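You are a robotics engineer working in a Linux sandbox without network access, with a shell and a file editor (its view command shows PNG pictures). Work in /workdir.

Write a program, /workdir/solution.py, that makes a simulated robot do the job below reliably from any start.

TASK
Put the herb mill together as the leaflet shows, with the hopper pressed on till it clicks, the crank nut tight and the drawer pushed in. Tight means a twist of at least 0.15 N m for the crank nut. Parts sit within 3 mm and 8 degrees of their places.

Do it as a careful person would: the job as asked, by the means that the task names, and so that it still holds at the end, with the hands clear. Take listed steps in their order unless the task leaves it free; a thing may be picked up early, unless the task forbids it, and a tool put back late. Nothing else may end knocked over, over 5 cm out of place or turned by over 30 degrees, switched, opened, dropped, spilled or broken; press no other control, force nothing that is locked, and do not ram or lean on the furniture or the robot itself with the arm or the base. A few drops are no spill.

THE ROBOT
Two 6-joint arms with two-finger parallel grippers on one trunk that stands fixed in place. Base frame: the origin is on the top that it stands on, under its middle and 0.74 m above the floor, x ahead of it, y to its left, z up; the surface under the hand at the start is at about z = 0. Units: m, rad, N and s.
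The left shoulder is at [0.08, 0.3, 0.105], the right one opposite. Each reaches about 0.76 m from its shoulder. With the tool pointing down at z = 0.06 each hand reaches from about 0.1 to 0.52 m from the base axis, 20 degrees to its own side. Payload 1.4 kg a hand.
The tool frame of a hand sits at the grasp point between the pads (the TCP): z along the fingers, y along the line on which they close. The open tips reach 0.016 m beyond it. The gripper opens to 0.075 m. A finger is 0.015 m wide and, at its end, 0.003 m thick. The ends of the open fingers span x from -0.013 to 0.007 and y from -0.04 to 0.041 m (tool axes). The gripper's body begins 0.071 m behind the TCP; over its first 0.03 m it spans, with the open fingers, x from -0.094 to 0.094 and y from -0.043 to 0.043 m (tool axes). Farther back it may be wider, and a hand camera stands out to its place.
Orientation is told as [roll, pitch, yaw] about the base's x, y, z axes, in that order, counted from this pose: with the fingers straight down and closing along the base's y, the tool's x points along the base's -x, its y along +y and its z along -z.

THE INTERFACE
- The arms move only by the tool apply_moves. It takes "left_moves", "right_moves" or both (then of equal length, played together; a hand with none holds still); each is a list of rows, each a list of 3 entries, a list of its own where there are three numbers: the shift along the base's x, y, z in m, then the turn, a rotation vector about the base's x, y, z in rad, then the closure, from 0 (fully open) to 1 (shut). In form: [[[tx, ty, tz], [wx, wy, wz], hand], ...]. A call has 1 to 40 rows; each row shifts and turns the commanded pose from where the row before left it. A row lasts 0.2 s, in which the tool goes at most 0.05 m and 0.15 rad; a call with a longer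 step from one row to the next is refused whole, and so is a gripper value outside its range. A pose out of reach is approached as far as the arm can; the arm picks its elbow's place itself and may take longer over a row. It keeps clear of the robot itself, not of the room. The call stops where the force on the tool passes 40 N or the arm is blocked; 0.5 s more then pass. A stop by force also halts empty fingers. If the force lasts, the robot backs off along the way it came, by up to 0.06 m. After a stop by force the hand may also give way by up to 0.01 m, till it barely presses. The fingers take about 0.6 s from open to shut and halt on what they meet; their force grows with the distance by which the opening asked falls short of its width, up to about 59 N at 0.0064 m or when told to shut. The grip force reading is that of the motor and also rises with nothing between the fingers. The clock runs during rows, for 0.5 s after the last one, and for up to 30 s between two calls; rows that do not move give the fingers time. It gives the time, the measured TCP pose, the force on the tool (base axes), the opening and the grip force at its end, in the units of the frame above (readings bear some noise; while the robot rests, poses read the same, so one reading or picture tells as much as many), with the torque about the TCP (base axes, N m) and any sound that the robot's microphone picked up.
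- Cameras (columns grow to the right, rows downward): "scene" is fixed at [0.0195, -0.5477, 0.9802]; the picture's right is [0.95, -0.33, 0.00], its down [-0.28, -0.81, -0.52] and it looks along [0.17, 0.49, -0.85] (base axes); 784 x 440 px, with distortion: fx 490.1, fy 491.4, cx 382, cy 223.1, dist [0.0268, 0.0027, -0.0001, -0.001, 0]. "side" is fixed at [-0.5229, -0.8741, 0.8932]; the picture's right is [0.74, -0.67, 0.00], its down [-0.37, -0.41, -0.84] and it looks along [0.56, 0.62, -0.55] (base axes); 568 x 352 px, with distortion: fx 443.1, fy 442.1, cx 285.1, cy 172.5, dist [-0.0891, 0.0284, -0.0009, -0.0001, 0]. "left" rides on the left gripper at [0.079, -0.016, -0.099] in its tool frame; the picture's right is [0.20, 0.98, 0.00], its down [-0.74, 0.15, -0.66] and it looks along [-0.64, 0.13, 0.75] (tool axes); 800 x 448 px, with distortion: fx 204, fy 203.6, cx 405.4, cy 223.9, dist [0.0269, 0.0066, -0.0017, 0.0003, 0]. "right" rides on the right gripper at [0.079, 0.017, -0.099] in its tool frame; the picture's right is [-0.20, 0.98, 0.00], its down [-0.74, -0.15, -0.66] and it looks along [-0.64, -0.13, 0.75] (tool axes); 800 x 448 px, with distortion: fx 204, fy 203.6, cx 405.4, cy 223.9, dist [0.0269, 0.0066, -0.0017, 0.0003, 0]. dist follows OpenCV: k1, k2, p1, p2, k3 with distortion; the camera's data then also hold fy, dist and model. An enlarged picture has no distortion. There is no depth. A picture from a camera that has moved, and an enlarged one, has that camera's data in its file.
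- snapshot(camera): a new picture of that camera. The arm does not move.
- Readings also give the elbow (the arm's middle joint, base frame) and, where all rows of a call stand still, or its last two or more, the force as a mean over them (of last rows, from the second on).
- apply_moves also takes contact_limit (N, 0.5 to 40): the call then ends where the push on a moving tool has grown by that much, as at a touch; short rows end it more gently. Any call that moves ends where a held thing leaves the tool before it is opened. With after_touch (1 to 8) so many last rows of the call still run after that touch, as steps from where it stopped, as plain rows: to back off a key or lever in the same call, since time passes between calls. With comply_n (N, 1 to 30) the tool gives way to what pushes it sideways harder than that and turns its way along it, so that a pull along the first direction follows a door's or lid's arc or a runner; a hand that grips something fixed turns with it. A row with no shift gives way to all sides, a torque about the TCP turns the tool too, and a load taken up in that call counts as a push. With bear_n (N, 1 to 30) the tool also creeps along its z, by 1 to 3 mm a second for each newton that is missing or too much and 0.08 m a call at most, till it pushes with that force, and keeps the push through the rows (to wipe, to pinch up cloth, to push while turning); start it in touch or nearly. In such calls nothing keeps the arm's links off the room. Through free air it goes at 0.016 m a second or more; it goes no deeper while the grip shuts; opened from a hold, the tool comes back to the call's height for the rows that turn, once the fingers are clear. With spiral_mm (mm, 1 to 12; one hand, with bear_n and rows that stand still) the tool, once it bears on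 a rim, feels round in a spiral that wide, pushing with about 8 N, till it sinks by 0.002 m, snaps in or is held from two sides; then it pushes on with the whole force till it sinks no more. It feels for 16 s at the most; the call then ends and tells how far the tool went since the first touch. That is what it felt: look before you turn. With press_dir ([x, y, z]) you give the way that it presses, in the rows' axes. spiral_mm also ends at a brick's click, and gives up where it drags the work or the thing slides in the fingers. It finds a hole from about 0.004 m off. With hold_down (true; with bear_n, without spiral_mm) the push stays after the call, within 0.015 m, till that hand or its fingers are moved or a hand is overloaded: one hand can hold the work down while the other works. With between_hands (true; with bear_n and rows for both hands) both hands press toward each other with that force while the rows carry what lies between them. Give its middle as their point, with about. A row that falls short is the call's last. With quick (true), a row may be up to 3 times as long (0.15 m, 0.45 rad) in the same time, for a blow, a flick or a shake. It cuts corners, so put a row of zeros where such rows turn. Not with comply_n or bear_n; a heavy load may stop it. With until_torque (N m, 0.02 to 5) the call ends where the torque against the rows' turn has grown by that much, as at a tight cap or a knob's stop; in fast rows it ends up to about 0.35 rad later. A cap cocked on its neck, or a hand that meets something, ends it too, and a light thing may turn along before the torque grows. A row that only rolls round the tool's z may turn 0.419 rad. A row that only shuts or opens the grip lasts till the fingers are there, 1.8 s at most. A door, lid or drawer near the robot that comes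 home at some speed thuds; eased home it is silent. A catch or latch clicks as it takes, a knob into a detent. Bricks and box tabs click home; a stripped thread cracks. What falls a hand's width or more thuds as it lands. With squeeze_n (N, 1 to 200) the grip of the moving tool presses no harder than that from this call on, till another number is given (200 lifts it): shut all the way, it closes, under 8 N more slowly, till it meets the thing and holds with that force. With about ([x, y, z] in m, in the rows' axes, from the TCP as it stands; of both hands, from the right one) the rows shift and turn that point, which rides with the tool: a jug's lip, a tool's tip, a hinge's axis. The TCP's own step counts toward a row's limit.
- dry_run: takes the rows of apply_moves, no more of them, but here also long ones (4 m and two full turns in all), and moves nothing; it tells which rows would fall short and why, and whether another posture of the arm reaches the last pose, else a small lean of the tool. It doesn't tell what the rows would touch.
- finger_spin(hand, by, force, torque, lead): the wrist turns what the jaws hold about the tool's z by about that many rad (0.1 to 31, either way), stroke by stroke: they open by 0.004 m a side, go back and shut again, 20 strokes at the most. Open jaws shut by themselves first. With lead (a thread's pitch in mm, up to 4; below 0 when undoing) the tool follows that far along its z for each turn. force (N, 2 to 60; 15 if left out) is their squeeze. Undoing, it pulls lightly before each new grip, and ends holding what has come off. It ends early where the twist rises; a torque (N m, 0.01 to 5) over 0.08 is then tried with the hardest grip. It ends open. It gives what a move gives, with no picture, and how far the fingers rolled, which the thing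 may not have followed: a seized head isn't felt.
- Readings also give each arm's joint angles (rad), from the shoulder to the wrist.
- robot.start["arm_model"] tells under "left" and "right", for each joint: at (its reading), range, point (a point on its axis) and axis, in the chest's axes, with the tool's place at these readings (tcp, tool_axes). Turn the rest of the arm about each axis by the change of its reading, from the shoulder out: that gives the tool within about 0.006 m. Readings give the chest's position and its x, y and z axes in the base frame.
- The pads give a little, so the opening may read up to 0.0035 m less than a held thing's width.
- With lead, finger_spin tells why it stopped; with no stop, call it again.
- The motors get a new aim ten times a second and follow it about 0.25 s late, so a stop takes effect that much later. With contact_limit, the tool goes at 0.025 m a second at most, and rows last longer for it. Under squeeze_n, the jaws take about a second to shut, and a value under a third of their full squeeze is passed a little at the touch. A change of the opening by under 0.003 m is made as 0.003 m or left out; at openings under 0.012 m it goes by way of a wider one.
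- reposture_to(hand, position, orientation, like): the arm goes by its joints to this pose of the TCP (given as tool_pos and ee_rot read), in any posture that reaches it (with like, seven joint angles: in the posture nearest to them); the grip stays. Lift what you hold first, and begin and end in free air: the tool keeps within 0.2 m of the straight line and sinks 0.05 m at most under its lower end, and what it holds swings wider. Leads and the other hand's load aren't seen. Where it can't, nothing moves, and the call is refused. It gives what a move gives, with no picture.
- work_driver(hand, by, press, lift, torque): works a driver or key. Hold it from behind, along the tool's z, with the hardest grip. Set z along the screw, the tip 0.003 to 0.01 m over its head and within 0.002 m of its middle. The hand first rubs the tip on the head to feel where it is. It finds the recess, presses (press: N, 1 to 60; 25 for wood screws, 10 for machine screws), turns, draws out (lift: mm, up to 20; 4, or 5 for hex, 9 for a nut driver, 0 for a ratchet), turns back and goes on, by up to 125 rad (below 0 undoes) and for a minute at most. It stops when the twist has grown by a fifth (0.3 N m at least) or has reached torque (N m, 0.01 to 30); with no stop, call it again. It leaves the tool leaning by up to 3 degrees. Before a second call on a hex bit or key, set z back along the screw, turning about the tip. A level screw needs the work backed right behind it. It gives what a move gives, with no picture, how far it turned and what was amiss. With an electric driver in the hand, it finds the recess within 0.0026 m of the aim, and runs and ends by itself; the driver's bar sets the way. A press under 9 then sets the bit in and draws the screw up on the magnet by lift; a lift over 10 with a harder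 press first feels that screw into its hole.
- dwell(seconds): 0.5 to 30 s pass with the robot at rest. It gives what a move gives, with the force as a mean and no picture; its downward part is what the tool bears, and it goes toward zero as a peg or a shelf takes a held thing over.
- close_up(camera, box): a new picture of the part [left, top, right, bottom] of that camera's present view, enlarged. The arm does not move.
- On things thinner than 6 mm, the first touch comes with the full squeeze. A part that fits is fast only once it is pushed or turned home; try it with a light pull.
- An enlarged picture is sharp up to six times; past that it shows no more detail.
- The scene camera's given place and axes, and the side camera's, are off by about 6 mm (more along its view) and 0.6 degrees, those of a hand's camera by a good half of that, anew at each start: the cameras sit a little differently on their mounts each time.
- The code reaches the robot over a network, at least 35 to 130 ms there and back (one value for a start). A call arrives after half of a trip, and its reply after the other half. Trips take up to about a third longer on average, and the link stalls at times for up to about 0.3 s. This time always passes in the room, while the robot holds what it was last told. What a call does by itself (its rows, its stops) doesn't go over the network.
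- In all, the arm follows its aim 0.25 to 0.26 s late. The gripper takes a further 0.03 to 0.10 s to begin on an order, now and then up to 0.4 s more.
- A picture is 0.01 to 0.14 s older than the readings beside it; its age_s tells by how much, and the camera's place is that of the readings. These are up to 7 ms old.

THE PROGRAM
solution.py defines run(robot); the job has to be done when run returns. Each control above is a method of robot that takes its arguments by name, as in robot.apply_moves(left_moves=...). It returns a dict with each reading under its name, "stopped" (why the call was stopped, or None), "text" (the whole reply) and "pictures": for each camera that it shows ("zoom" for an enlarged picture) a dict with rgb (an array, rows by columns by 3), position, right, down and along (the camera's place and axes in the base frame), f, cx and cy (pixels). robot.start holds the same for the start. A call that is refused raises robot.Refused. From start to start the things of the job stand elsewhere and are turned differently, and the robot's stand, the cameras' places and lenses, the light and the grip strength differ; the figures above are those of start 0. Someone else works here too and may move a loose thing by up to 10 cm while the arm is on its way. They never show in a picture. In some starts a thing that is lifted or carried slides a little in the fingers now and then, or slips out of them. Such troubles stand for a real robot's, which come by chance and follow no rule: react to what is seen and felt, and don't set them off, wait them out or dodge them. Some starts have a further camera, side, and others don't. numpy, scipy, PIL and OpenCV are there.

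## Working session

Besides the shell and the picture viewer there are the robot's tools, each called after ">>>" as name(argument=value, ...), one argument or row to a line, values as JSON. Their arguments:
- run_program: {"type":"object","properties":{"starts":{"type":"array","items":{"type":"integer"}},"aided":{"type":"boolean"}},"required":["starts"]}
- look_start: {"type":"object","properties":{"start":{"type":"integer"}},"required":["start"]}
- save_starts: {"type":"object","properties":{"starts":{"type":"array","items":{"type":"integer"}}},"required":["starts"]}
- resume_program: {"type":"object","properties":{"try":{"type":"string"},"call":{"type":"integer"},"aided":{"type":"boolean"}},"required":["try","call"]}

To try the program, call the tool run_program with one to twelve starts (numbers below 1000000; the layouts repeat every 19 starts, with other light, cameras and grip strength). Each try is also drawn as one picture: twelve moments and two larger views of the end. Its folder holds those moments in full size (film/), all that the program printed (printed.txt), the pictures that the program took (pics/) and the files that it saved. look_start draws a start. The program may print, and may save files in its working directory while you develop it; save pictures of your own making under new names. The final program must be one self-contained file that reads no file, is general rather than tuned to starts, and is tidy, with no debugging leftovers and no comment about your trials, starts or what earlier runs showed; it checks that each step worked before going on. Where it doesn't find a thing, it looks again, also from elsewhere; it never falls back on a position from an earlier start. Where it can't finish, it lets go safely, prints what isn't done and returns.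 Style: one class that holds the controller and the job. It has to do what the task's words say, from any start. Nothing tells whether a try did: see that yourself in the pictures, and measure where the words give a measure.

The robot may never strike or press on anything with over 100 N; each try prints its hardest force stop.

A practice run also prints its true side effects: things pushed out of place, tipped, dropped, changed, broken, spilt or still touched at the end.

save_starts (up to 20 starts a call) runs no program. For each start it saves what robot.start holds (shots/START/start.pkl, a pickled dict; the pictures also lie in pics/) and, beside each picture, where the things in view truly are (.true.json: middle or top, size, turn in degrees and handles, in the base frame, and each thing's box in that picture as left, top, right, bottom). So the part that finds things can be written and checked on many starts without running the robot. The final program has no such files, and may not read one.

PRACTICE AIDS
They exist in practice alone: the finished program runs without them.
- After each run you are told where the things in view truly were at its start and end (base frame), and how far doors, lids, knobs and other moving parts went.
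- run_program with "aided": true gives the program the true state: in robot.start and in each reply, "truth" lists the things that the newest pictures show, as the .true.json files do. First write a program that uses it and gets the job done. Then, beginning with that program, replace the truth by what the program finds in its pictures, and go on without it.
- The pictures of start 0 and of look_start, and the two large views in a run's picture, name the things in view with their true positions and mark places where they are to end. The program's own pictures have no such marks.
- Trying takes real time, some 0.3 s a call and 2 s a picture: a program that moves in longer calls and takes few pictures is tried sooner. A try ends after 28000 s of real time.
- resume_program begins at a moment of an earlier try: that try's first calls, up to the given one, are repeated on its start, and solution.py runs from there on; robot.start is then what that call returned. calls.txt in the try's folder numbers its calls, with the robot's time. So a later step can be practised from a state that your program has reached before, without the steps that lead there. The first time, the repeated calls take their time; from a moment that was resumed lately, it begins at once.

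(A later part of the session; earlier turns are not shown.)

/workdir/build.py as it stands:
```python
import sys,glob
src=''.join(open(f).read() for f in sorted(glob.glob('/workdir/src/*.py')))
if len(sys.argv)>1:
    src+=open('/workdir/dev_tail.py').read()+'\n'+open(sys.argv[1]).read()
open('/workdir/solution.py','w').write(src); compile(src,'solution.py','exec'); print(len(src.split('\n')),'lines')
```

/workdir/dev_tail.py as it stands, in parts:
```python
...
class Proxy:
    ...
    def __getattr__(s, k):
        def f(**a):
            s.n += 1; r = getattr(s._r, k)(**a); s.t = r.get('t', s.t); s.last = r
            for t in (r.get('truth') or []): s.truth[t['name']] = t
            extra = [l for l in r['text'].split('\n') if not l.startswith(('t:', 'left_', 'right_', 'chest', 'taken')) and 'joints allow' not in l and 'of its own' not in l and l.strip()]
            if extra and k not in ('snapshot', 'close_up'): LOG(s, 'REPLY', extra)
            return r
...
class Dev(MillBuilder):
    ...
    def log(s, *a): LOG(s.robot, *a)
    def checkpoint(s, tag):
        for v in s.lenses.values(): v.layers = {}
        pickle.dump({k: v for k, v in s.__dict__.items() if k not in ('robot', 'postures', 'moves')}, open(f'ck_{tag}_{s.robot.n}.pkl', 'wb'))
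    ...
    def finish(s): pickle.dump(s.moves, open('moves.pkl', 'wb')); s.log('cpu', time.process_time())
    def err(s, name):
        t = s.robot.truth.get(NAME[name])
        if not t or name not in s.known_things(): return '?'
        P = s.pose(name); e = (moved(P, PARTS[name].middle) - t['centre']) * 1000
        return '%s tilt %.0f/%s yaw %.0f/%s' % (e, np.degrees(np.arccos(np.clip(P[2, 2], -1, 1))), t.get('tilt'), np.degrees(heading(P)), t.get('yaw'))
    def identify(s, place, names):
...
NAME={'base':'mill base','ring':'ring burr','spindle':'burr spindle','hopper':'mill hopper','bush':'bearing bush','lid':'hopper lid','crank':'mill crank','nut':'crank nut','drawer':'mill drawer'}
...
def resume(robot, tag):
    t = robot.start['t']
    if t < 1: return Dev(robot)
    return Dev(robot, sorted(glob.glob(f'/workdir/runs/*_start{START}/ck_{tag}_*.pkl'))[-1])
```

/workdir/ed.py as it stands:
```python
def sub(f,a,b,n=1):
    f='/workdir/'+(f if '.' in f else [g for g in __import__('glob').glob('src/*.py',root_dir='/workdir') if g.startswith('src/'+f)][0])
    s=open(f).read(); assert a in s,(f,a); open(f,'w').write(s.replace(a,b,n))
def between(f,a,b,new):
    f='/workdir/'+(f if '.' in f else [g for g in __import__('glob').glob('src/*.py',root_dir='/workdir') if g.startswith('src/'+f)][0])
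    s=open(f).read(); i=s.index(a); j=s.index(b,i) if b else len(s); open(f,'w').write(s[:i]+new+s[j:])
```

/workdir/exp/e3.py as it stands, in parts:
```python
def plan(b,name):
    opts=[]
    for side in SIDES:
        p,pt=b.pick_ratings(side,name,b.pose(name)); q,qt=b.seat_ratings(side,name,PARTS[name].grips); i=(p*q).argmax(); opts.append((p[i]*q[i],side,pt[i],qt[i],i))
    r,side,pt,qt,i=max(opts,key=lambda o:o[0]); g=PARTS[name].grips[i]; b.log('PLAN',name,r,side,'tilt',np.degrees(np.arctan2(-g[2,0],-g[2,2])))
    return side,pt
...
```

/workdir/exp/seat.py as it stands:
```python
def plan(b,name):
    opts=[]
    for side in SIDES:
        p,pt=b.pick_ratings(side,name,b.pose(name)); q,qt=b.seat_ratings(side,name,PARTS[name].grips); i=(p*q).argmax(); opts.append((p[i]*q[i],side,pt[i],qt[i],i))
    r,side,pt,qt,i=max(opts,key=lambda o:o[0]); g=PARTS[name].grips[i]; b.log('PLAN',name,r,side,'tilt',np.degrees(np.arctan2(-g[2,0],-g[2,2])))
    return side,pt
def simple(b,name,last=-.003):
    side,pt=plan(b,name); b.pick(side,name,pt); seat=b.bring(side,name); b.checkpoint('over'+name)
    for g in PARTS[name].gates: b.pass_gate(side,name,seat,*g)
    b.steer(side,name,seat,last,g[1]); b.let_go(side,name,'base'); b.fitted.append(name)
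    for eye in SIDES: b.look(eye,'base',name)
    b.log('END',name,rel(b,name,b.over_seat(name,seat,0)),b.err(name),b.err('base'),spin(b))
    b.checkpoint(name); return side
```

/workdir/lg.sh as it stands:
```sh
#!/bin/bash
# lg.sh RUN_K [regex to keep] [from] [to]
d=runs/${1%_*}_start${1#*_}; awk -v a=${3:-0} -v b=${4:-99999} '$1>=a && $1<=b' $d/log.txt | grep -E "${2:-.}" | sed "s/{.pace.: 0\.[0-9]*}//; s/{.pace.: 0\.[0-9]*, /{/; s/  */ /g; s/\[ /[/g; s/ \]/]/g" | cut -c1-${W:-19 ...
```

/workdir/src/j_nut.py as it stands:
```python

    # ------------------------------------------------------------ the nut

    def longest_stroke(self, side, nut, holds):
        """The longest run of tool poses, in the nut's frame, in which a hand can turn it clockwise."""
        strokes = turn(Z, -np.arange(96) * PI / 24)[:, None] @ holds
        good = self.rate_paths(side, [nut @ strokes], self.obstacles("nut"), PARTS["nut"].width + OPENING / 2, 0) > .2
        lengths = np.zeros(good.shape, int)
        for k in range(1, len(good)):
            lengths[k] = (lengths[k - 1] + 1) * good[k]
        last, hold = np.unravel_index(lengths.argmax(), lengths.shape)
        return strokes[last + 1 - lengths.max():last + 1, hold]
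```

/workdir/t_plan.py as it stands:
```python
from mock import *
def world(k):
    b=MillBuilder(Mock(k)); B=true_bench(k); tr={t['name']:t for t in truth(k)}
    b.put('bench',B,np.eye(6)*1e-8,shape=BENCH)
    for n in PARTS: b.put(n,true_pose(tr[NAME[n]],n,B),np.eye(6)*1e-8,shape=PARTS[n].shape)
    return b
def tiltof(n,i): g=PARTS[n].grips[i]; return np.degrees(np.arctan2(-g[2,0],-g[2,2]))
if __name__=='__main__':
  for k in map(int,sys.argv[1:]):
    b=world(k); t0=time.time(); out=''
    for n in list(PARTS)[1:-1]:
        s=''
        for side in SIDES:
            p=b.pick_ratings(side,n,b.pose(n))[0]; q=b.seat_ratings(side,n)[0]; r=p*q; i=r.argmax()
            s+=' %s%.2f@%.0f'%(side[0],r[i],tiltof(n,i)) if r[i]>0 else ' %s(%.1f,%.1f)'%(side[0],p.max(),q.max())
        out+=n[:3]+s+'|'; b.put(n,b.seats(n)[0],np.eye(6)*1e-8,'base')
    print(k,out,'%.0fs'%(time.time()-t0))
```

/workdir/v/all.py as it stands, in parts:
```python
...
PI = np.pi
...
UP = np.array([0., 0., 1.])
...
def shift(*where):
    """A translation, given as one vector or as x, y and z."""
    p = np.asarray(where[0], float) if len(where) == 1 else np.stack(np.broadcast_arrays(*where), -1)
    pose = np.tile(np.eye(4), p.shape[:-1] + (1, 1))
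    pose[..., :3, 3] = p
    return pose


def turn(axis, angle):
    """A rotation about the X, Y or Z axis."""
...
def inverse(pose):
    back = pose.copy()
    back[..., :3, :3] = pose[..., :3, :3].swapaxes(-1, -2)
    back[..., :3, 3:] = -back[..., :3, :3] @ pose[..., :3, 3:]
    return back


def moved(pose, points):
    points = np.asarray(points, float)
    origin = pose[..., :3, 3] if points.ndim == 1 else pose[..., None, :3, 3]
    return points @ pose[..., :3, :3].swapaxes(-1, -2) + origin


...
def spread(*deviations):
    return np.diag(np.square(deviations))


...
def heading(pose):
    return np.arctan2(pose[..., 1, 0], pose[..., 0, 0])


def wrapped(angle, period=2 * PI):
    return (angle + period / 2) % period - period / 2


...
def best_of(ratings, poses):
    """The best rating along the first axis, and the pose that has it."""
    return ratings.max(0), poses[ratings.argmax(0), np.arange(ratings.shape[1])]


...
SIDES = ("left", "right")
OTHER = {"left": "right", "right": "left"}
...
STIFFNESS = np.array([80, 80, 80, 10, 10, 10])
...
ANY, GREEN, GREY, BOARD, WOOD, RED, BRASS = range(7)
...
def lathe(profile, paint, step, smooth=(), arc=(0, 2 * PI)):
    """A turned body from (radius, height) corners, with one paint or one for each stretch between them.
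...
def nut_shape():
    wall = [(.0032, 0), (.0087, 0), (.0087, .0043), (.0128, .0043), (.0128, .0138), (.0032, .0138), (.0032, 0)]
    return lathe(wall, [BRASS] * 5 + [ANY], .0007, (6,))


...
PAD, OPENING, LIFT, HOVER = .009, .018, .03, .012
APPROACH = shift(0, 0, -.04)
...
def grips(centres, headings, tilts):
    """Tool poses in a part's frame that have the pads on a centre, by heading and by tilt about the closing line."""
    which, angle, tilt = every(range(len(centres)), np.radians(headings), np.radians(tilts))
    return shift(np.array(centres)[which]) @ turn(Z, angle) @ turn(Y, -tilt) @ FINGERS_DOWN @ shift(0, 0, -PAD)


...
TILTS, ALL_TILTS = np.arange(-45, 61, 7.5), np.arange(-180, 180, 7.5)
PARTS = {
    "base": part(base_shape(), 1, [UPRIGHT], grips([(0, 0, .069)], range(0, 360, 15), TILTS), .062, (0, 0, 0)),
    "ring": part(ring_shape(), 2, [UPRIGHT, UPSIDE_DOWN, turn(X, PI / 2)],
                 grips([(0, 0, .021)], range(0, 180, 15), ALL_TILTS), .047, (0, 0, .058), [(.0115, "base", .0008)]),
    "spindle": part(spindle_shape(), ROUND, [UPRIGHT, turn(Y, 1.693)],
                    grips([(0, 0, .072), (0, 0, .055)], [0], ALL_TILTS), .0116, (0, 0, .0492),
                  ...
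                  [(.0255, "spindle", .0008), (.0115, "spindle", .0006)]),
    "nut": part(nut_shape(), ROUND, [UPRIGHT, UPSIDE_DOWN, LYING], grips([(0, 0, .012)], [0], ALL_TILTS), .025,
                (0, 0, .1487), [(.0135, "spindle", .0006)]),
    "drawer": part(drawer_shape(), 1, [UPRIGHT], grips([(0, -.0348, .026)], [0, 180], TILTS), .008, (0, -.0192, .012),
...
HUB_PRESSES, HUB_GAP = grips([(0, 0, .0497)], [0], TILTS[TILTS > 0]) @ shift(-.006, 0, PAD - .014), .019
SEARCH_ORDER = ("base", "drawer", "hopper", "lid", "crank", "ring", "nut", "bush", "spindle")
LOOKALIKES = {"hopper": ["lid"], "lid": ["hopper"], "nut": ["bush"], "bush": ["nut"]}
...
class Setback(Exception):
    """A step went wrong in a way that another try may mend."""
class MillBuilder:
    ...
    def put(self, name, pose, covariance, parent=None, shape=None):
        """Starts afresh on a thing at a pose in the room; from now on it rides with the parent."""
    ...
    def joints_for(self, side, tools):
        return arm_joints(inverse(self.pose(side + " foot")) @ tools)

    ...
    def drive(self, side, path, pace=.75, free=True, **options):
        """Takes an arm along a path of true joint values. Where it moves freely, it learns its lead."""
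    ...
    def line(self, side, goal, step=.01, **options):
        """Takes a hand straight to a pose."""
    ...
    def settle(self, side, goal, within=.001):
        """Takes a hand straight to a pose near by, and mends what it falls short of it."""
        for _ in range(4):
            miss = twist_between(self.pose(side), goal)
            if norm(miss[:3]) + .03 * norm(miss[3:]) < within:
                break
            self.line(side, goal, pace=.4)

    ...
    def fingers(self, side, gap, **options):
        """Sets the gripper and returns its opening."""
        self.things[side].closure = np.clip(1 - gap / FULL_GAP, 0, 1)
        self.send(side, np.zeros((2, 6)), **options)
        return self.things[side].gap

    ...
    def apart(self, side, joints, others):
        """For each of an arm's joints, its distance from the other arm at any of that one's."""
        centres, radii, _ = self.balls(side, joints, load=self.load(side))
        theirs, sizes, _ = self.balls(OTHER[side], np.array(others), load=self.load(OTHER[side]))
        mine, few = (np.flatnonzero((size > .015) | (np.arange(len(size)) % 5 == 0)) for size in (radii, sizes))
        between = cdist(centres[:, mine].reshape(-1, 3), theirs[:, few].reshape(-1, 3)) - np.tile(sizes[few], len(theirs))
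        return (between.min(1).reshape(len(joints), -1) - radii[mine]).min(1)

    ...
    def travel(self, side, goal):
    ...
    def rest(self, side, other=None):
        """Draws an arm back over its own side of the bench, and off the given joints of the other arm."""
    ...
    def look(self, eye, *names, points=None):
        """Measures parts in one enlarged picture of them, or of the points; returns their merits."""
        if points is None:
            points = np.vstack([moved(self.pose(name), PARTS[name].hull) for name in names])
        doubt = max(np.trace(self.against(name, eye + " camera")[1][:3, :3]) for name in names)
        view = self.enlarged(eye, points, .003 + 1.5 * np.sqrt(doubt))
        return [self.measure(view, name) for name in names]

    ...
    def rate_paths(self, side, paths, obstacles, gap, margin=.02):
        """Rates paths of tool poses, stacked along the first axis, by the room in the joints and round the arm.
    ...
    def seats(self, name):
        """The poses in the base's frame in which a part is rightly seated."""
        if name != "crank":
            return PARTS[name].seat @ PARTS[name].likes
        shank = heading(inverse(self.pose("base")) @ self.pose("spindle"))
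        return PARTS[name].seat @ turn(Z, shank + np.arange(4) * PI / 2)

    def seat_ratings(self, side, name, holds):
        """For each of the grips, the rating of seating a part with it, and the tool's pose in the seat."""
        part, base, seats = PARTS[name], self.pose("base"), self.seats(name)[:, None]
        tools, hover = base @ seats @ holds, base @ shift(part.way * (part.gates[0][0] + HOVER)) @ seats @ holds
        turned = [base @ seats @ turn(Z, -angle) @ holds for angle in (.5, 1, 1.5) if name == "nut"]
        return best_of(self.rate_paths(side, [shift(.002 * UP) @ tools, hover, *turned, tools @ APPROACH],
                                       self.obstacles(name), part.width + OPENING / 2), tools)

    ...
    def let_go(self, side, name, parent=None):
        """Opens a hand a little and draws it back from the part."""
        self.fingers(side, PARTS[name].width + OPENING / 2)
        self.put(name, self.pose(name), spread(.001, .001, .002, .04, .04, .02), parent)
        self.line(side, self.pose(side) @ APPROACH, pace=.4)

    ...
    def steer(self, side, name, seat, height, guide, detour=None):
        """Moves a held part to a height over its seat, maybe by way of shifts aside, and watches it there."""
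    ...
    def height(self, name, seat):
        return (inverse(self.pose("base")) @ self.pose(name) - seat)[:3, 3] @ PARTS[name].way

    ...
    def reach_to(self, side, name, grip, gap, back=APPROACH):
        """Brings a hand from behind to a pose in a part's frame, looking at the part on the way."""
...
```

View /workdir/v/a.png

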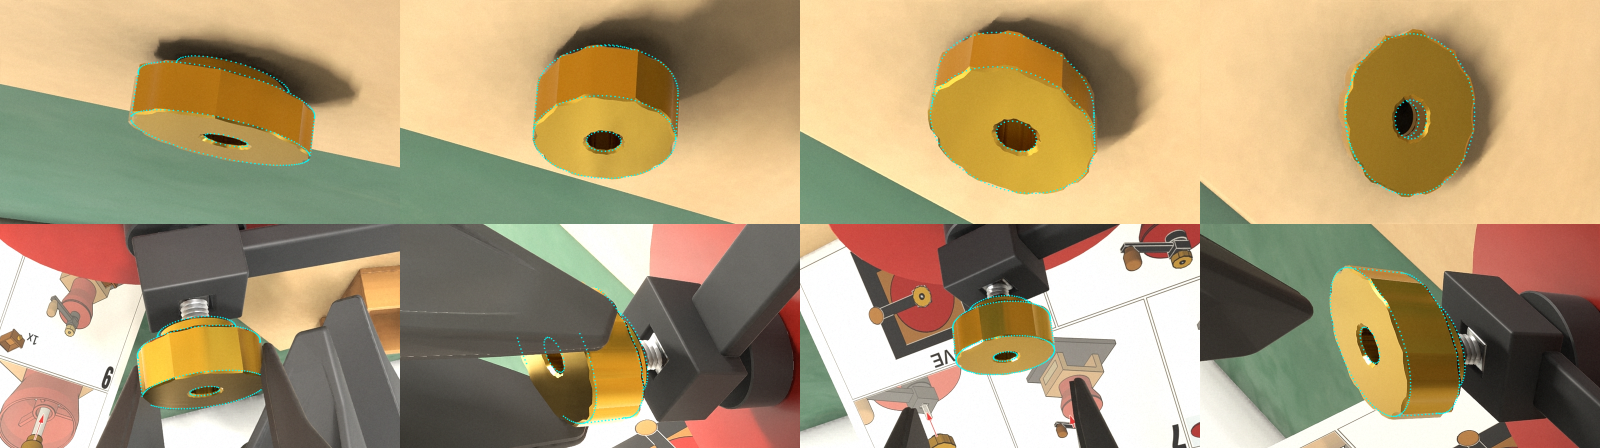

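```bash
cd /workdir; python3 - <<'E'
from ed import *
sub('b','wall = [(.0032, 0), (.0087, 0), (.0087, .0043), (.0128, .0043), (.0128, .0138), (.0032, .0138), (.0032, 0)]','wall = [(.0032, 0), (.0085, 0), (.0085, .004), (.0132, .004), (.0132, .0133), (.0032, .0133), (.0032, 0)]')
sub('e','ALL_TILTS), .025,\n','ALL_TILTS), .0259,\n')
sub('i','''        turned = [base @ seats @ turn(Z, -angle) @ holds for angle in (.5, 1, 1.5) if name == "nut"]
        return best_of(self.rate_paths(side, [shift(.002 * UP) @ tools, hover, *turned, tools @ APPROACH],''','''        return best_of(self.rate_paths(side, [shift(.002 * UP) @ tools, hover, tools @ APPROACH],''')
sub('e','SEARCH_ORDER =','''KNOB_GRIPS, KNOB_WIDTH = grips([(.0755, 0, .028)], range(120, 241, 20), TILTS[TILTS > 0]), .0228
KNOB_TRACK = lathe([(.064, -.006), (.087, -.006), (.087, .034), (.064, .034), (.064, -.006)], ANY, 1)
STROKE_STEP, HANDS_APART = PI / 24, .03
SEARCH_ORDER =''')
open('src/j_nut.py','w').write('''
    # ------------------------------------------------------------ tightening the nut

    def upright(self, name):
        """The pose that a part on the spindle would have if it didn't lean."""
        base = self.pose("base")
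        pose = base @ turn(Z, heading(inverse(base) @ self.pose(name)) * (name == "crank"))
        pose[:3, 3] = self.pose(name)[:3, 3]
        return pose

    def plan_tightening(self):
        """Which hand turns the nut and through which poses about it, and where and how the other holds the knob."""
        nut, crank, plans = self.upright("nut"), self.pose("base") @ PARTS["crank"].seat, []
        obstacles, gap = self.obstacles("nut", "crank"), PARTS["nut"].width + OPENING
        strokes = turn(Z, -np.arange(0, 4 * PI, STROKE_STEP))[:, None] @ grips([(0, 0, .0125)], [0], TILTS[TILTS >= 0])
        for side in SIDES:
            tools, other = nut @ strokes, OTHER[side]
            clear = self.rate_paths(side, [tools, tools @ APPROACH], obstacles + [(crank, KNOB_TRACK)], gap, 0) > .2
            joints = self.joints_for(side, tools[clear])
            for angle in np.arange(0, 2 * PI, PI / 12) if clear.any() else ():
                holds = crank @ turn(Z, angle) @ KNOB_GRIPS
                ratings = self.rate_paths(other, [holds, holds @ APPROACH], obstacles, KNOB_WIDTH + OPENING)
                for k in [k for k in np.argsort(-ratings)[:12:3] if ratings[k]]:
                    good, lengths = clear.copy(), np.zeros(clear.shape, int)
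                    good[clear] = self.apart(side, joints, [self.joints_for(other, holds[k])]) > HANDS_APART
                    for i in range(1, len(good)):
                        lengths[i] = (lengths[i - 1] + 1) * good[i]
                    last, tilt = np.unravel_index(lengths.argmax(), lengths.shape)
                    plans.append((lengths.max() * ratings[k] ** .3, side,
                                  strokes[last + 1 - lengths.max():last + 1, tilt], angle, KNOB_GRIPS[k]))
        best = max(plans, key=lambda plan: plan[0], default=(0,))
        if best[0] < 3:
            raise Setback("the hands can't reach the nut and the crank together")
        return best[1:]

    def turn_nut(self, side, stroke, **options):
        """Takes the nut at the first pose, turns it through the others and goes back; returns if it was stopped."""
        self.look(side, "nut")
        self.settle(side, self.upright("nut") @ stroke[0], .002)
        self.fingers(side, 0)
        self.put("nut", self.pose("nut"), spread(*[.001] * 3, *[.01] * 3), "base")
        path = self.joints_for(side, shift(-.002 * UP) @ self.upright("nut") @ stroke)
        stopped = self.drive(side, path[1:], free=False, **options)["stopped"]
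        self.fingers(side, PARTS["nut"].width + OPENING)
        path = self.joints_for(side, self.upright("nut") @ stroke)
        self.drive(side, path[norm(path - self.things[side].joints, axis=1).argmin()::-1])
        return stopped

    def wind_crank(self, side, stroke, angle, within):
        """Turns the nut, and the crank along with it, till that stands at an angle to the base."""
        for _ in range(12):
            left = (heading(inverse(self.pose("base")) @ self.pose("crank")) - angle + within) % (2 * PI) - within
            if left < within:
                return
            count = min(len(stroke) - 1, max(1, round(left / STROKE_STEP)))
            self.turn_nut(side, stroke[:count + 1])
            self.put("crank", self.upright("crank") @ turn(Z, -count * STROKE_STEP),
                     spread(.001, .001, .001, .05, .05, .15), "base")
            self.look(side, "crank")
        raise Setback("the crank doesn't come round")
''')
E
cat > t_tight.py <<'E'
from t_plan import *
for k in map(int,sys.argv[1:]):
    b=world(k); t0=time.time()
    for n in list(PARTS)[1:-1]: b.put(n,b.pose('base')@b.seats(n)[0],np.eye(6)*1e-8,'base')
    for s in SIDES: b.things[s].gap=.042
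    try:
        side,st,a,g=b.plan_tightening(); print(k,b.pose('base')[:2,3],int(np.degrees(heading(b.pose('base')))),side,len(st)*7.5-7.5,'tilt %.0f'%np.degrees(np.arccos(-st[0][2,2])),'crank world %.0f'%np.degrees(wrapped(a+heading(b.pose('base')))),'grip',np.round(g[:3,2],2),'%.1fs'%(time.time()-t0))
    except Setback as e: print(k,e)
E
python3 t_tight.py $(seq 0 18)
```

```text
0 [ 0.3673 -0.0185] -59 right 112.5 tilt 60 crank world 30 grip [-0.4  -0.69 -0.61] 1.3s
1 [ 0.3734 -0.1318] -107 right 97.5 tilt 60 crank world 28 grip [-0.4  -0.69 -0.61] 1.0s
2 [0.3384 0.0975] 36 left 127.5 tilt 45 crank world -54 grip [-0.81  0.3  -0.5 ] 1.2s
3 [0.3875 0.217 ] 2 left 82.5 tilt 60 crank world -58 grip [-0.66  0.56 -0.5 ] 0.8s
4 [0.3799 0.0071] -22 right 105.0 tilt 60 crank world 38 grip [-0.35 -0.61 -0.71] 1.1s
5 [0.294  0.0031] 94 right 127.5 tilt 60 crank world 34 grip [-0.43 -0.75 -0.5 ] 1.2s
6 [ 0.3539 -0.0183] -114 right 120.0 tilt 60 crank world 21 grip [-0.43 -0.75 -0.5 ] 1.2s
7 [ 0.3308 -0.018 ] 52 left 112.5 tilt 60 crank world -53 grip [-0.61  0.51 -0.61] 1.2s
8 [0.3086 0.0772] 127 left 127.5 tilt 45 crank world -53 grip [-0.81  0.3  -0.5 ] 1.1s
9 [0.3573 0.1489] 159 left 120.0 tilt 60 crank world -36 grip [-0.66  0.56 -0.5 ] 0.9s
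10 [ 0.3134 -0.1256] -165 right 112.5 tilt 60 crank world 15 grip [-0.4  -0.69 -0.61] 1.0s
11 [0.399  0.0408] -91 right 120.0 tilt 60 crank world 29 grip [-0.43 -0.75 -0.5 ] 1.1s
12 [0.344  0.0554] -18 left 112.5 tilt 60 crank world -33 grip [-0.43  0.75 -0.5 ] 1.2s
13 [0.386  0.2575] -88 left 67.5 tilt 30 crank world -118 grip [-0.81 -0.3  -0.5 ] 0.7s
14 [0.3436 0.0913] 61 left 120.0 tilt 60 crank world -44 grip [-0.66  0.56 -0.5 ] 1.1s
15 [0.3207 0.0402] 146 right 120.0 tilt 60 crank world 41 grip [-0.43 -0.75 -0.5 ] 1.0s
16 [0.3695 0.1096] 74 right 105.0 tilt 60 crank world 44 grip [-0.4  -0.69 -0.61] 0.9s
17 [0.3853 0.0929] 77 right 105.0 tilt 60 crank world 62 grip [-0.66 -0.56 -0.5 ] 1.1s
18 [0.3583 0.0931] 103 left 112.5 tilt 60 crank world -47 grip [-0.66  0.56 -0.5 ] 1.1s
```

```bash
cd /workdir; cat > exp/r3.py <<'E'
def run(robot):
    b=resume(robot,'onnut'); name='nut'; side='right'
    def status(tag):
        r=b.robot.last; t=b.robot.truth
        b.log('END',tag,'h %.1f'%(b.height('nut',PARTS['nut'].seat)*1000),'crank %.0f'%np.degrees(heading(b.pose('crank'))),[(t[NAME[n]]['centre'][2],t[NAME[n]]['yaw'],t[NAME[n]]['tilt']) for n in ('nut','crank')],[(b.things[s].aim-b.things[s].reading)*1000 for s in SIDES])
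    try:
        seat=inverse(b.pose('base'))@b.pose('nut'); seat=PARTS['nut'].seat@turn(Z,heading(seat))
        b.steer(side,name,seat,0,'spindle'); b.let_go(side,'nut','base'); b.fitted.append('nut'); b.look(side,'nut'); status('free')
        side,stroke,angle,hold=b.plan_tightening(); other=OTHER[side]; b.log('PLAN',side,len(stroke),np.degrees(angle+heading(b.pose('base'))))
        b.rest(other); b.reach_to(side,'nut',inverse(b.pose('nut'))@b.upright('nut')@stroke[0],PARTS['nut'].width+OPENING)
        b.wind_crank(side,stroke,angle,.1); status('wound'); b.plan=side,stroke,angle,hold; b.checkpoint('wound')
    finally: b.finish()
E
cat exp/seat.py exp/r3.py > exp/e3.py; python3 build.py exp/e3.py
```

```text
1835 lines
```

>>> resume_program(
  try="034_start0",
  call=460,
  aided=true,
)

```text
start 0: the program ran to its end; ended at 586 s after 37 calls; force stops 0; side effects: none; picture: runs/036_start0/film.png
truly, at the start (base frame, m): mill base middle [0.356, -0.025, 0.035], turned -60.0 degrees; ring burr middle [0.2, 0.041, 0.012], turned -126.0 degrees; burr spindle middle [0.13, 0.167, 0.056], turned 5.0 degrees; bearing bush middle [0.327, -0.212, 0.018], turned -63.0 degrees; hopper lid middle [0.378, -0.376, 0.019], turned 75.0 degrees; mill crank middle [0.145, -0.132, 0.017], turned 58.0 degrees; mill drawer middle [0.37, 0.364, 0.027], turned 150.0 degrees; mill hopper middle [0.253, 0.221, 0.038], turned -71.0 degrees; crank nut middle [0.293, -0.415, 0.015], turned -161.0 degrees; parts board middle [0.316, 0.277, 0.009], turned -90.0 degrees; parts board middle [0.318, -0.303, 0.004], turned -90.0 degrees; leaflet middle [0.578, -0.012, 0.133], turned -90.0 degrees
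truly, at the end (base frame, m): mill base middle [0.356, -0.025, 0.035], turned -60.0 degrees; burr spindle middle [0.366, -0.019, 0.107], turned -147.0 degrees; hopper lid middle [0.366, -0.019, 0.123], turned 135.0 degrees; mill crank middle [0.399, 0.003, 0.15], turned 33.0 degrees; mill drawer middle [0.37, 0.364, 0.027], turned 150.0 degrees; mill hopper middle [0.366, -0.019, 0.088], turned -105.0 degrees; crank nut middle [0.367, -0.018, 0.161], turned 158.0 degrees; leaflet middle [0.578, -0.012, 0.133], turned -90.0 degrees; parts board middle [0.316, 0.277, 0.009], turned -90.0 degrees; parts board middle [0.318, -0.303, 0.004], turned -90.0 degrees
```

```bash
cd /workdir; W=200 ./lg.sh 036_0 'PLAN|WATCH|REPLY|END|drive|match'; cat runs/036_start0/printed.txt | tail
```

```text
 461 531.0 drive right by [-1. 0. -4.3] to [364.2 -28.2 171.6] err [2.3 0. 3.4 9.8 -10.1 2.1] dq [-4.8 -3. -5.1 -3.8 -5.2 -5.4] F [0.3 -1.3 5.3] {'free': False}
 462 531.0 match right spindle None
 462 531.0 match right nut score 0.57 sur 3 n 215 d [-0.4 0.1 0.6 -1.7 10.9 3.6] sd [0.4 1. 0.8 17.5 7.9 37.8] px/mm 9.2
 463 531.0 match left spindle score 0.62 sur 11 n 36 d [-2.2 1.6 0.5 -7.4 25.9 -8.1] sd [0.8 0.9 0.4 8.8 8.9 12.7] px/mm 8.6
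 463 531.0 match left nut score 0.47 sur 6 n 179 d [1.6 -2.5 -1.2 -26.8 12.6 -1.] sd [0.6 1. 0.7 10.3 6.9 38.2] px/mm 9.5
 463 531.0 WATCH nut h 0.0 -> 4.5 aside 1.1 off [0.8 -0.7 4.5 -3.7 -4.4 1.2] sd [0.5 0.7 0.4 11.2 9.6 39.8] gap 25.1 tip [-1.1 0.4 161.3] yaw -26
 465 535.4 drive right by [-6.2 -23.5 31.7] to [360.7 -52.2 207.5] err [0.1 1.4 2. 5.7 -7.8 3.7] dq [2.7 -3.2 -1.1 -5. -0.9 -0.6] F [-0.3 0.4 -2.9] 
 466 535.4 match right nut score 0.63 sur 4 n 258 d [-3.1 0.4 -0.5 -1.3 -22.4 4.2] sd [1.7 1.6 2.6 40.2 40.4 20.6] px/mm 7.6
 466 535.4 END free h 4.4 crank 155 [(0.161, -45.0, 1), (0.15, 153.0, 5)] [array([-2.3, 9. , -2. , -19.5, 23.6, -12.1]), array([-13.9, -18.3, -26.1, 17.8, -21.5, -12.1])]
 466 535.4 PLAN right 16 29.330804634888466
 467 539.9 drive left by [-105.6 211.5 127.] to [253.6 299.7 260.] err [0.4 -0.5 -0.6 -2.5 -4.4 -2.4] dq [0.1 -4. 6.6 -7. 3.5 0.4] F [1.8 -0.8 2.9] 
 469 543.7 drive right by [16.9 -11.4 -21.6] to [378.8 -63.7 191.4] err [-1. 1.1 -0.4 2. 0.9 -0.1] dq [3.1 -4.8 9.3 -10.5 -1.7 7.1] F [-6.3 0.4 -2.4] 
 470 543.7 match right nut score 0.81 sur 6 n 225 d [-3.7 -0.7 0.9 -14. 10.2 3.5] sd [1.9 1.7 2.3 13.1 14.5 20.6] px/mm 7.6
 471 545.2 drive right by [-6. 19.6 -11.] to [372.8 -43.8 180.2] err [-0.1 1.9 1.6 9.8 -6.7 2.1] dq [2.7 -4.8 4.6 -13.1 -6.2 4.] F [6.2 0.7 2.] 
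 472 545.2 match right nut score 0.77 sur 1 n 154 d [-1. 0.3 0.7 1.1 4.6 2.4] sd [1.2 1.4 1.5 9.2 10.3 20.5] px/mm 8.7
 473 546.6 drive right by [-2.4 9.8 -8.4] to [369.8 -32.9 173.7] err [-0.2 0.7 -0.8 5.3 3.7 5.2] dq [-0.3 5.7 -1.9 3.5 -7.6 -7.1] F [4.5 -0.7 0.9] 
 474 546.6 match right nut score 0.74 sur 0 n 239 d [-0.3 0.3 0.1 7.4 3.4 0.9] sd [0.9 1.2 1.1 8. 8.4 20.4] px/mm 9.1
 475 547.7 drive right by [0.5 2.2 -1.5] to [369.1 -30.5 172.2] err [1. 0.7 -2.3 -2.9 3.6 -2.5] dq [1.1 5.2 1.4 -7.3 2.1 5.9] F [5.6 -0.3 2.5] 
 476 548.7 drive right by [-1. -0.7 2.3] to [369.1 -30.5 172.2] err [-0.4 -0.3 -1.5 -6.3 2.8 -3.2] dq [1.4 -1.1 4.8 -3.7 5.7 6.] F [5.8 0.9 1.1] 
 477 549.6 drive right by [0.4 0.3 1.5] to [369.1 -30.5 172.2] err [-0.7 -0.2 2.5 -2.1 -3.4 3.1] dq [1.2 -1.4 -9.7 13.4 2.6 -5.2] F [-1.1 0. -3.3] 
 478 550.8 drive right by [0.7 0.2 -2.5] to [369.1 -30.5 172.2] err [-0. 0.6 -0.8 -1. -1.3 -2.3] dq [2.1 -2.7 6.5 -10.8 2.6 7.3] F [6. 0.2 2.2] 
 479 550.8 match right nut score 0.71 sur 0 n 242 d [0.1 0.1 0. 8.7 2. -0.2] sd [0.9 1.2 1.1 7.1 7.8 20.4] px/mm 9.4
 481 559.9 drive right by [-9.4 7.4 -1.6] to [359.4 -21.9 170.3] err [0.5 2. 2.5 -4. -3.8 1.5] dq [3.5 7.3 -16.2 8.8 5.5 -2.] F [-0.5 -5.5 0.4] {'free': False}
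 483 568.8 drive right by [8.7 -9.8 -0.9] to [369.1 -30.6 172.2] err [-0.6 -0.5 -0.3 1.8 4.4 0.3] dq [-1.7 0.2 2. 2.5 -3.9 -1.7] F [-6.3 0.6 -2.5] 
 484 568.8 match right crank score 0.24 sur 2 n 253 d [-0.7 0. 2.2 -30. -19. 29.8] sd [2. 1.8 2.3 50.3 50.6 150.1] px/mm 7.7
 485 568.8 match right nut score 0.65 sur 2 n 236 d [-1.3 1.7 0.2 9.2 19.4 2.2] sd [2. 1.8 2.3 11.3 12.7 11.2] px/mm 9.2
 486 570.2 drive right by [1. 1.8 -0.3] to [368.9 -30.3 172.3] err [-1.5 -0. 0.2 2.7 11.7 -1.8] dq [-0.7 -0.5 2.3 2.7 -6.7 5.9] F [-4.5 -2.5 -2.7] 
 488 573.4 drive right by [-1.2 -0.4 -2.4] to [366.9 -30.5 170.3] err [-1.1 -0.2 1.8 3. -2.8 3.6] dq [-0.2 -4.8 -0.1 3.8 -3.5 -3.4] F [4.6 -0.8 2.] {'free': False}
 490 576.7 drive right by [2.7 0.1 1.] to [368.9 -30.3 172.3] err [-0.1 0.6 -0.7 -2. 1.7 -2.7] dq [1.9 -0.7 3.3 -7. 2.4 8.] F [-5.5 0.3 -2.8] 
 491 576.7 match right crank score 0.76 sur 20 n 239 d [-2.3 2. 1.6 -71.9 31.6 582.7] sd [2. 1.8 2.3 50.3 50.6 150.1] px/mm 7.1
 492 576.7 match right nut score 0.71 sur 2 n 243 d [0.8 -1.4 -1. 7.5 7. -1.3] sd [1.3 1.3 1.3 10.8 11.4 10.7] px/mm 9.3
 494 581.5 drive right by [-5.1 0.4 -1.4] to [365.3 -30.5 169.8] err [-0.6 1. 2.2 -6.8 -1.7 9.5] dq [3.9 4. -17.4 22. -0.1 -11.] F [4.4 1.5 2.5] {'free': False}
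 496 585.7 drive right by [5.5 -0.6 2.9] to [369.3 -30.5 171.7] err [-0.1 0.3 -0.2 -1.6 0.8 -1.7] dq [1.3 -0.8 1.5 -3.4 1.9 4.9] F [-6.4 0.9 -1.4] 
 497 585.7 match right crank score 0.75 sur 4 n 257 d [-1.5 -0.5 0.9 -61.4 48. 36.1] sd [2. 1.8 2.3 50.3 50.6 150.1] px/mm 7.5
 497 585.7 END wound h 4.7 crank 32 [(0.161, 158.0, 1), (0.15, 33.0, 5)] [array([8.3, -11.6, 9.7, 12.4, -10.7, 10.7]), array([-10.6, 28.5, -27. , 21.7, -25.3, -20.1])]
```

```bash
cd /workdir; cat > exp/r3.py <<'E'
def run(robot):
    b=resume(robot,'wound'); side,stroke,angle,hold=b.plan; other=OTHER[side]
    def status(tag):
        r=b.robot.last; t=b.robot.truth; o=b.things[other]
        b.log('END',tag,'h %.1f'%(b.height('nut',PARTS['nut'].seat)*1000),[(t[NAME[n]]['centre'][2],t[NAME[n]]['yaw'],t[NAME[n]]['tilt']) for n in ('nut','crank')],'B moved',(b.pose(other)-held)[:3,3]*1000,'F',np.array(r[other+'_ft_force']),'M',np.array(r[side+'_moment'])*100,'gap %.1f'%(b.things[side].gap*1000))
    drive=b.drive
    def logged(s,path,**k):
        r=drive(s,path,**k)
        if 'until_torque' in k: status('stroke')
        return r
    b.drive=logged
    try:
        b.line(side,b.pose(side)@APPROACH); b.travel(side,b.joints_for(side,b.upright('nut')@stroke[0]@APPROACH))
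        b.make_room=lambda *a:None
        b.reach_to(other,'crank',inverse(b.pose('crank'))@b.upright('crank')@hold,KNOB_WIDTH+OPENING); b.log('END gap',b.fingers(other,0)); held=b.pose(other)
        b.settle(side,b.upright('nut')@stroke[0],.003); b.checkpoint('held')
        for k in range(22):
            if b.turn_nut(side,stroke,until_torque=.3): break
        b.look(side,'nut'); status('done'); b.checkpoint('tight')
    finally: b.finish()
E
cat exp/seat.py exp/r3.py > exp/e3.py; python3 build.py exp/e3.py
```

```text
1843 lines
```

>>> resume_program(
  try="036_start0",
  call=497,
  aided=true,
)

```text
start 0: the program crashed; ended at 603 s after 12 calls; force stops 0; side effects: mill crank is still touched; picture: runs/037_start0/film.png
truly, at the start (base frame, m): mill base middle [0.356, -0.025, 0.035], turned -60.0 degrees; ring burr middle [0.2, 0.041, 0.012], turned -126.0 degrees; burr spindle middle [0.13, 0.167, 0.056], turned 5.0 degrees; bearing bush middle [0.327, -0.212, 0.018], turned -63.0 degrees; hopper lid middle [0.378, -0.376, 0.019], turned 75.0 degrees; mill crank middle [0.145, -0.132, 0.017], turned 58.0 degrees; mill drawer middle [0.37, 0.364, 0.027], turned 150.0 degrees; mill hopper middle [0.253, 0.221, 0.038], turned -71.0 degrees; crank nut middle [0.293, -0.415, 0.015], turned -161.0 degrees; parts board middle [0.316, 0.277, 0.009], turned -90.0 degrees; parts board middle [0.318, -0.303, 0.004], turned -90.0 degrees; leaflet middle [0.578, -0.012, 0.133], turned -90.0 degrees
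truly, at the end (base frame, m): mill base middle [0.356, -0.025, 0.035], turned -60.0 degrees; burr spindle middle [0.366, -0.019, 0.106], turned -147.0 degrees; hopper lid middle [0.366, -0.019, 0.123], turned 135.0 degrees; mill crank middle [0.399, 0.002, 0.151], turned 33.0 degrees; mill drawer middle [0.37, 0.364, 0.027], turned 150.0 degrees; mill hopper middle [0.366, -0.019, 0.088], turned -105.0 degrees; crank nut middle [0.366, -0.02, 0.161], turned 159.0 degrees; leaflet middle [0.578, -0.012, 0.133], turned -90.0 degrees; parts board middle [0.316, 0.277, 0.009], turned -90.0 degrees; parts board middle [0.318, -0.303, 0.004], turned -90.0 degrees
Traceback (most recent call last):
  File "solution.py", line 1838, in run
    b.settle(side,b.upright('nut')@stroke[0],.003); b.checkpoint('held')
                                                    ~~~~~~~~~~~~^^^^^^^^
  File "solution.py", line 1756, in checkpoint
    pickle.dump({k: v for k, v in s.__dict__.items() if k not in ('robot', 'postures', 'moves')}, open(f'ck_{tag}_{s.robot.n}.pkl', 'wb'))
    ~~~~~~~~~~~^^^^^^^^^^^^^^^^^^^^^^^^^^^^^^^^^^^^^^^^^^^^^^^^^^^^^^^^^^^^^^^^^^^^^^^^^^^^^^^^^^^^^^^^^^^^^^^^^^^^^^^^^^^^^^^^^^^^^^^^^^^
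AttributeError: Can't get local object 'run.<locals>.logged'
```

```bash
cd /workdir; W=260 ./lg.sh 037_0 'PLAN|WATCH|REPLY|END|drive left'; cat runs/037_start0/printed.txt | tail
```

```text
 501 594.3 drive left by [177.5 -244.7 -62.4] to [429.6 55.8 193.9] err [0.5 -1.3 -0.7 -1.7 -7.6 -1.9] dq [-2.8 -3.1 8.7 -13.9 -1.4 -0.6] F [-6.1 1.8 -3.1] 
 503 596.5 drive left by [-0.1 -17. -13.3] to [430.5 36.6 179.5] err [1.3 -0.7 2. -2.5 -5.3 1.7] dq [-0.3 0.5 -6.4 -2. -0.8 -2.9] F [0.4 2.1 2.5] 
 505 597.9 drive left by [-1.2 -8.7 -9.9] to [430.6 26.2 171.5] err [-1.8 -0.4 -1.4 5.3 5.9 2.2] dq [-3.8 -2.2 6. -0.3 -4.9 -5.7] F [-0.5 1.4 0.8] 
 507 599.1 drive left by [2.1 -0.6 -0.1] to [430.7 24.1 169.9] err [0.2 0.8 0.5 2.2 -1.5 0.9] dq [1.2 -0.6 -2.3 4. -2.1 2.2] F [-0.1 1.4 1.3] 
 508 600.3 END gap 0.0201
  File "<frozen runpy>", line 88, in _run_code
  File "solution.py", line 1838, in run
    b.settle(side,b.upright('nut')@stroke[0],.003); b.checkpoint('held')
                                                    ~~~~~~~~~~~~^^^^^^^^
  File "solution.py", line 1756, in checkpoint
    pickle.dump({k: v for k, v in s.__dict__.items() if k not in ('robot', 'postures', 'moves')}, open(f'ck_{tag}_{s.robot.n}.pkl', 'wb'))
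    ~~~~~~~~~~~^^^^^^^^^^^^^^^^^^^^^^^^^^^^^^^^^^^^^^^^^^^^^^^^^^^^^^^^^^^^^^^^^^^^^^^^^^^^^^^^^^^^^^^^^^^^^^^^^^^^^^^^^^^^^^^^^^^^^^^^^^^
AttributeError: Can't get local object 'run.<locals>.logged'
```

```bash
cd /workdir; python3 - <<'E'
from ed import *
sub('dev_tail.py',"if k not in ('robot', 'postures', 'moves')}","if k not in ('robot', 'postures', 'moves') and not callable(v)}")
E
cat exp/seat.py exp/r3.py > exp/e3.py; python3 build.py exp/e3.py
```

```text
1843 lines
```

>>> resume_program(
  try="036_start0",
  call=497,
  aided=true,
)

```text
start 0: the program crashed; ended at 989 s after 142 calls; force stops 0; side effects: mill crank is still touched; picture: runs/038_start0/film.png
truly, at the start (base frame, m): mill base middle [0.356, -0.025, 0.035], turned -60.0 degrees; ring burr middle [0.2, 0.041, 0.012], turned -126.0 degrees; burr spindle middle [0.13, 0.167, 0.056], turned 5.0 degrees; bearing bush middle [0.327, -0.212, 0.018], turned -63.0 degrees; hopper lid middle [0.378, -0.376, 0.019], turned 75.0 degrees; mill crank middle [0.145, -0.132, 0.017], turned 58.0 degrees; mill drawer middle [0.37, 0.364, 0.027], turned 150.0 degrees; mill hopper middle [0.253, 0.221, 0.038], turned -71.0 degrees; crank nut middle [0.293, -0.415, 0.015], turned -161.0 degrees; parts board middle [0.316, 0.277, 0.009], turned -90.0 degrees; parts board middle [0.318, -0.303, 0.004], turned -90.0 degrees; leaflet middle [0.578, -0.012, 0.133], turned -90.0 degrees
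truly, at the end (base frame, m): mill base middle [0.356, -0.025, 0.035], turned -60.0 degrees; burr spindle middle [0.366, -0.019, 0.107], turned -155.0 degrees; hopper lid middle [0.366, -0.019, 0.123], turned 138.0 degrees; mill crank middle [0.399, 0.0, 0.153], turned 27.0 degrees; mill drawer middle [0.37, 0.364, 0.027], turned 150.0 degrees; mill hopper middle [0.366, -0.019, 0.088], turned -105.0 degrees; crank nut middle [0.365, -0.018, 0.155], turned 95.0 degrees; leaflet middle [0.578, -0.012, 0.133], turned -90.0 degrees; parts board middle [0.318, -0.303, 0.004], turned -90.0 degrees; parts board middle [0.316, 0.277, 0.009], turned -90.0 degrees
Traceback (most recent call last):
  File "solution.py", line 1841, in run
    b.look(side,'nut'); status('done'); b.checkpoint('tight')
                        ~~~~~~^^^^^^^^
  File "solution.py", line 1827, in status
    b.log('END',tag,'h %.1f'%(b.height('nut',PARTS['nut'].seat)*1000),[(t[NAME[n]]['centre'][2],t[NAME[n]]['yaw'],t[NAME[n]]['tilt']) for n in ('nut','crank')],'B moved',(b.pose(other)-held)[:3,3]*1000,'F',np.array(r[other+'_ft_force']),'M',np.array(r[side+'_moment'])*100,'gap %.1f'%(b.things[side].gap*1000))
                                                                                                                                                                                                                       ~^^^^^^^^^^^^^^^^^^^
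KeyError: 'left_ft_force'
```

```bash
cd /workdir; W=260 ./lg.sh 038_0 'PLAN|WATCH|REPLY|END'; cat runs/038_start0/printed.txt | tail
```

```text
 512 604.3 END gap 0.0201
 517 616.0 END stroke h 4.9 [(0.161, 50.0, 1), (0.152, 34.0, 3)] B moved [0.9 0.5 0.8] F [-5.6 1.9 -0.7] M [-1. 6. 9.] gap 25.1
 522 633.5 END stroke h 4.8 [(0.161, -62.0, 1), (0.152, 34.0, 3)] B moved [1.4 0.9 1.] F [-2.9 1.3 -0.1] M [0. 0. 8.] gap 25.5
 528 652.5 END stroke h 4.8 [(0.16, -170.0, 1), (0.152, 34.0, 2)] B moved [1.7 0.5 1.2] F [-1. 1.5 0.4] M [1. 6. 12.] gap 25.8
 534 671.1 END stroke h 4.6 [(0.16, 80.0, 1), (0.152, 33.0, 2)] B moved [2.1 0.4 1.4] F [-2.4 0.4 0.2] M [1. 8. 10.] gap 25.1
 539 688.6 END stroke h 4.5 [(0.16, -32.0, 1), (0.152, 33.0, 2)] B moved [2.4 -0.1 1.6] F [-0.7 0.5 -0.1] M [-5. 4. 7.] gap 25.5
 545 707.7 END stroke h 4.4 [(0.159, -143.0, 1), (0.152, 33.0, 2)] B moved [2.4 0.2 1.5] F [-0.2 0.2 -0.3] M [3. 4. 10.] gap 25.8
 551 726.2 END stroke h 4.2 [(0.159, 108.0, 1), (0.152, 33.0, 2)] B moved [3.1 -0.2 1.5] F [-0.2 1.2 0.4] M [-3. 2. 7.] gap 25.5
 556 743.7 END stroke h 4.0 [(0.159, -3.0, 1), (0.152, 33.0, 3)] B moved [3.1 -0.6 1.4] F [-0.8 0.5 -0.3] M [1. -2. 11.] gap 25.5
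 562 762.2 END stroke h 3.8 [(0.159, -114.0, 1), (0.152, 33.0, 3)] B moved [3.2 -0.5 1.4] F [0.2 0.5 -0.3] M [-1. 3. 10.] gap 25.8
 567 779.7 END stroke h 3.6 [(0.158, 140.0, 0), (0.152, 33.0, 3)] B moved [2.3 -1.4 1.2] F [-0.7 1.1 -0.4] M [3. 9. 11.] gap 25.5
 572 797.8 END stroke h 3.3 [(0.158, 28.0, 0), (0.152, 32.0, 3)] B moved [2.7 -1.6 1.] F [0.7 -0.7 0.8] M [0. -1. 8.] gap 25.5
 578 816.5 END stroke h 3.0 [(0.158, -81.0, 0), (0.152, 32.0, 3)] B moved [2.5 -1.5 0.8] F [1.7 0.9 1.] M [4. 1. 7.] gap 25.8
 585 836.0 END stroke h 2.8 [(0.157, 171.0, 1), (0.152, 32.0, 3)] B moved [3.1 -1.1 0.7] F [1.7 0.7 0.9] M [2. 6. 12.] gap 25.1
 591 854.5 END stroke h 2.5 [(0.157, 58.0, 0), (0.152, 32.0, 3)] B moved [3.1 -1.6 0.8] F [1. 0.4 0.9] M [2. 6. 10.] gap 25.5
 598 874.2 END stroke h 2.3 [(0.157, -52.0, 0), (0.151, 32.0, 4)] B moved [2.6 -1.7 0.6] F [1.2 0. 0.5] M [4. 2. 15.] gap 25.8
 604 892.7 END stroke h 2.1 [(0.156, -161.0, 0), (0.151, 32.0, 4)] B moved [2.7 -1.9 0.6] F [1.2 -0.2 0.7] M [2. 3. 12.] gap 25.1
 610 911.2 END stroke h 1.8 [(0.156, 87.0, 0), (0.151, 32.0, 3)] B moved [3.1 -1.7 0.6] F [0.8 0.9 1.5] M [-3. 2. 12.] gap 25.5
 616 930.1 END stroke h 1.5 [(0.156, -24.0, 1), (0.152, 32.0, 3)] B moved [3.8 -2.3 1.5] F [0.8 -0.1 0.5] M [-14. 3. 13.] gap 25.8
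 622 948.7 END stroke h 1.4 [(0.155, -134.0, 1), (0.152, 31.0, 2)] B moved [3.8 -2.5 2.] F [1.8 0.6 1.1] M [-9. 2. 10.] gap 25.5
 630 970.4 END stroke h 1.1 [(0.155, 115.0, 1), (0.152, 31.0, 1)] B moved [3.7 -2.9 2.6] F [0.3 -0.3 0.2] M [-15. 1. 17.] gap 25.1
 636 984.7 REPLY ['stopped in row 8 (right hand): the torque grew by the amount asked; the commanded pose is now the measured one']
 636 984.7 END stroke h 0.9 [(0.155, 95.0, 2), (0.153, 27.0, 1)] B moved [3.5 -5.7 4.5] F [-0.1 -1.4 1.] M [6. 7. -24.] gap 25.8
  File "<frozen runpy>", line 88, in _run_code
  File "solution.py", line 1841, in run
    b.look(side,'nut'); status('done'); b.checkpoint('tight')
                        ~~~~~~^^^^^^^^
  File "solution.py", line 1827, in status
    b.log('END',tag,'h %.1f'%(b.height('nut',PARTS['nut'].seat)*1000),[(t[NAME[n]]['centre'][2],t[NAME[n]]['yaw'],t[NAME[n]]['tilt']) for n in ('nut','crank')],'B moved',(b.pose(other)-held)[:3,3]*1000,'F',np.array(r[other+'_ft_force']),'M',np.array(r[side+'_moment'])*100,'gap %.1f'%(b.things[side].gap*1000))
                                                                                                                                                                                                                       ~^^^^^^^^^^^^^^^^^^^
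KeyError: 'left_ft_force'
```

```bash
cd /workdir; python3 - <<'E'
from ed import *
sub('j','''argmin()::-1])''','''argmin()::-1], pace=.97)''')
sub('dev_tail.py',"s.t = r.get('t', s.t); s.last = r","s.t = r.get('t', s.t); s.last = r if 'left_ft_force' in r else getattr(s, 'last', None)")
E
cat > exp/r3.py <<'E'
def run(robot):
    b=resume(robot,'held'); side,stroke,angle,hold=b.plan; other=OTHER[side]; held=[b.pose(other),b.things[other].reading]
    def status(tag):
        r=b.robot.last; t=b.robot.truth; o=b.things[other]; dq=o.reading-held[1]; P=b.pose('nut')[:3,3]
        a,c=(np.arctan2(*(moved(T,PAD*UP)-P)[1::-1]) for T in (held[0],b.pose(other)))
        b.log('END',tag,'h %.1f'%(b.height('nut',PARTS['nut'].seat)*1000),[(t[NAME[n]]['centre'][2],t[NAME[n]]['yaw'],t[NAME[n]]['tilt']) for n in ('nut','crank')],'B',(b.pose(other)-held[0])[:3,3]*1000,'dq',dq*1000,'th %.3f tau %.2f'%(a-c,(STIFFNESS*dq**2).sum()/max(a-c,.01)),'F',np.array(r[other+'_ft_force']),'M',np.array(r[side+'_moment'])*100)
    drive=b.drive
    def logged(s,path,**k):
        if 'until_torque' in k: held[:]=b.pose(other),b.things[other].reading
        r=drive(s,path,**k)
        if 'until_torque' in k: status('stroke')
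        return r
    b.drive=logged
    try:
        for k in range(24):
            if k==18: b.checkpoint('nearly')
            if b.turn_nut(side,stroke,until_torque=.3): break
        b.checkpoint('tight')
        for T in (.3,.5,.5,.8,1.2): b.turn_nut(side,stroke[:6],until_torque=T); status('after %.1f'%T)
    finally: b.finish()
E
cat exp/seat.py exp/r3.py > exp/e3.py; python3 build.py exp/e3.py; ls runs/038_start0/*.pkl
```

```text
1843 lines
runs/038_start0/ck_held_513.pkl
runs/038_start0/moves.pkl
```

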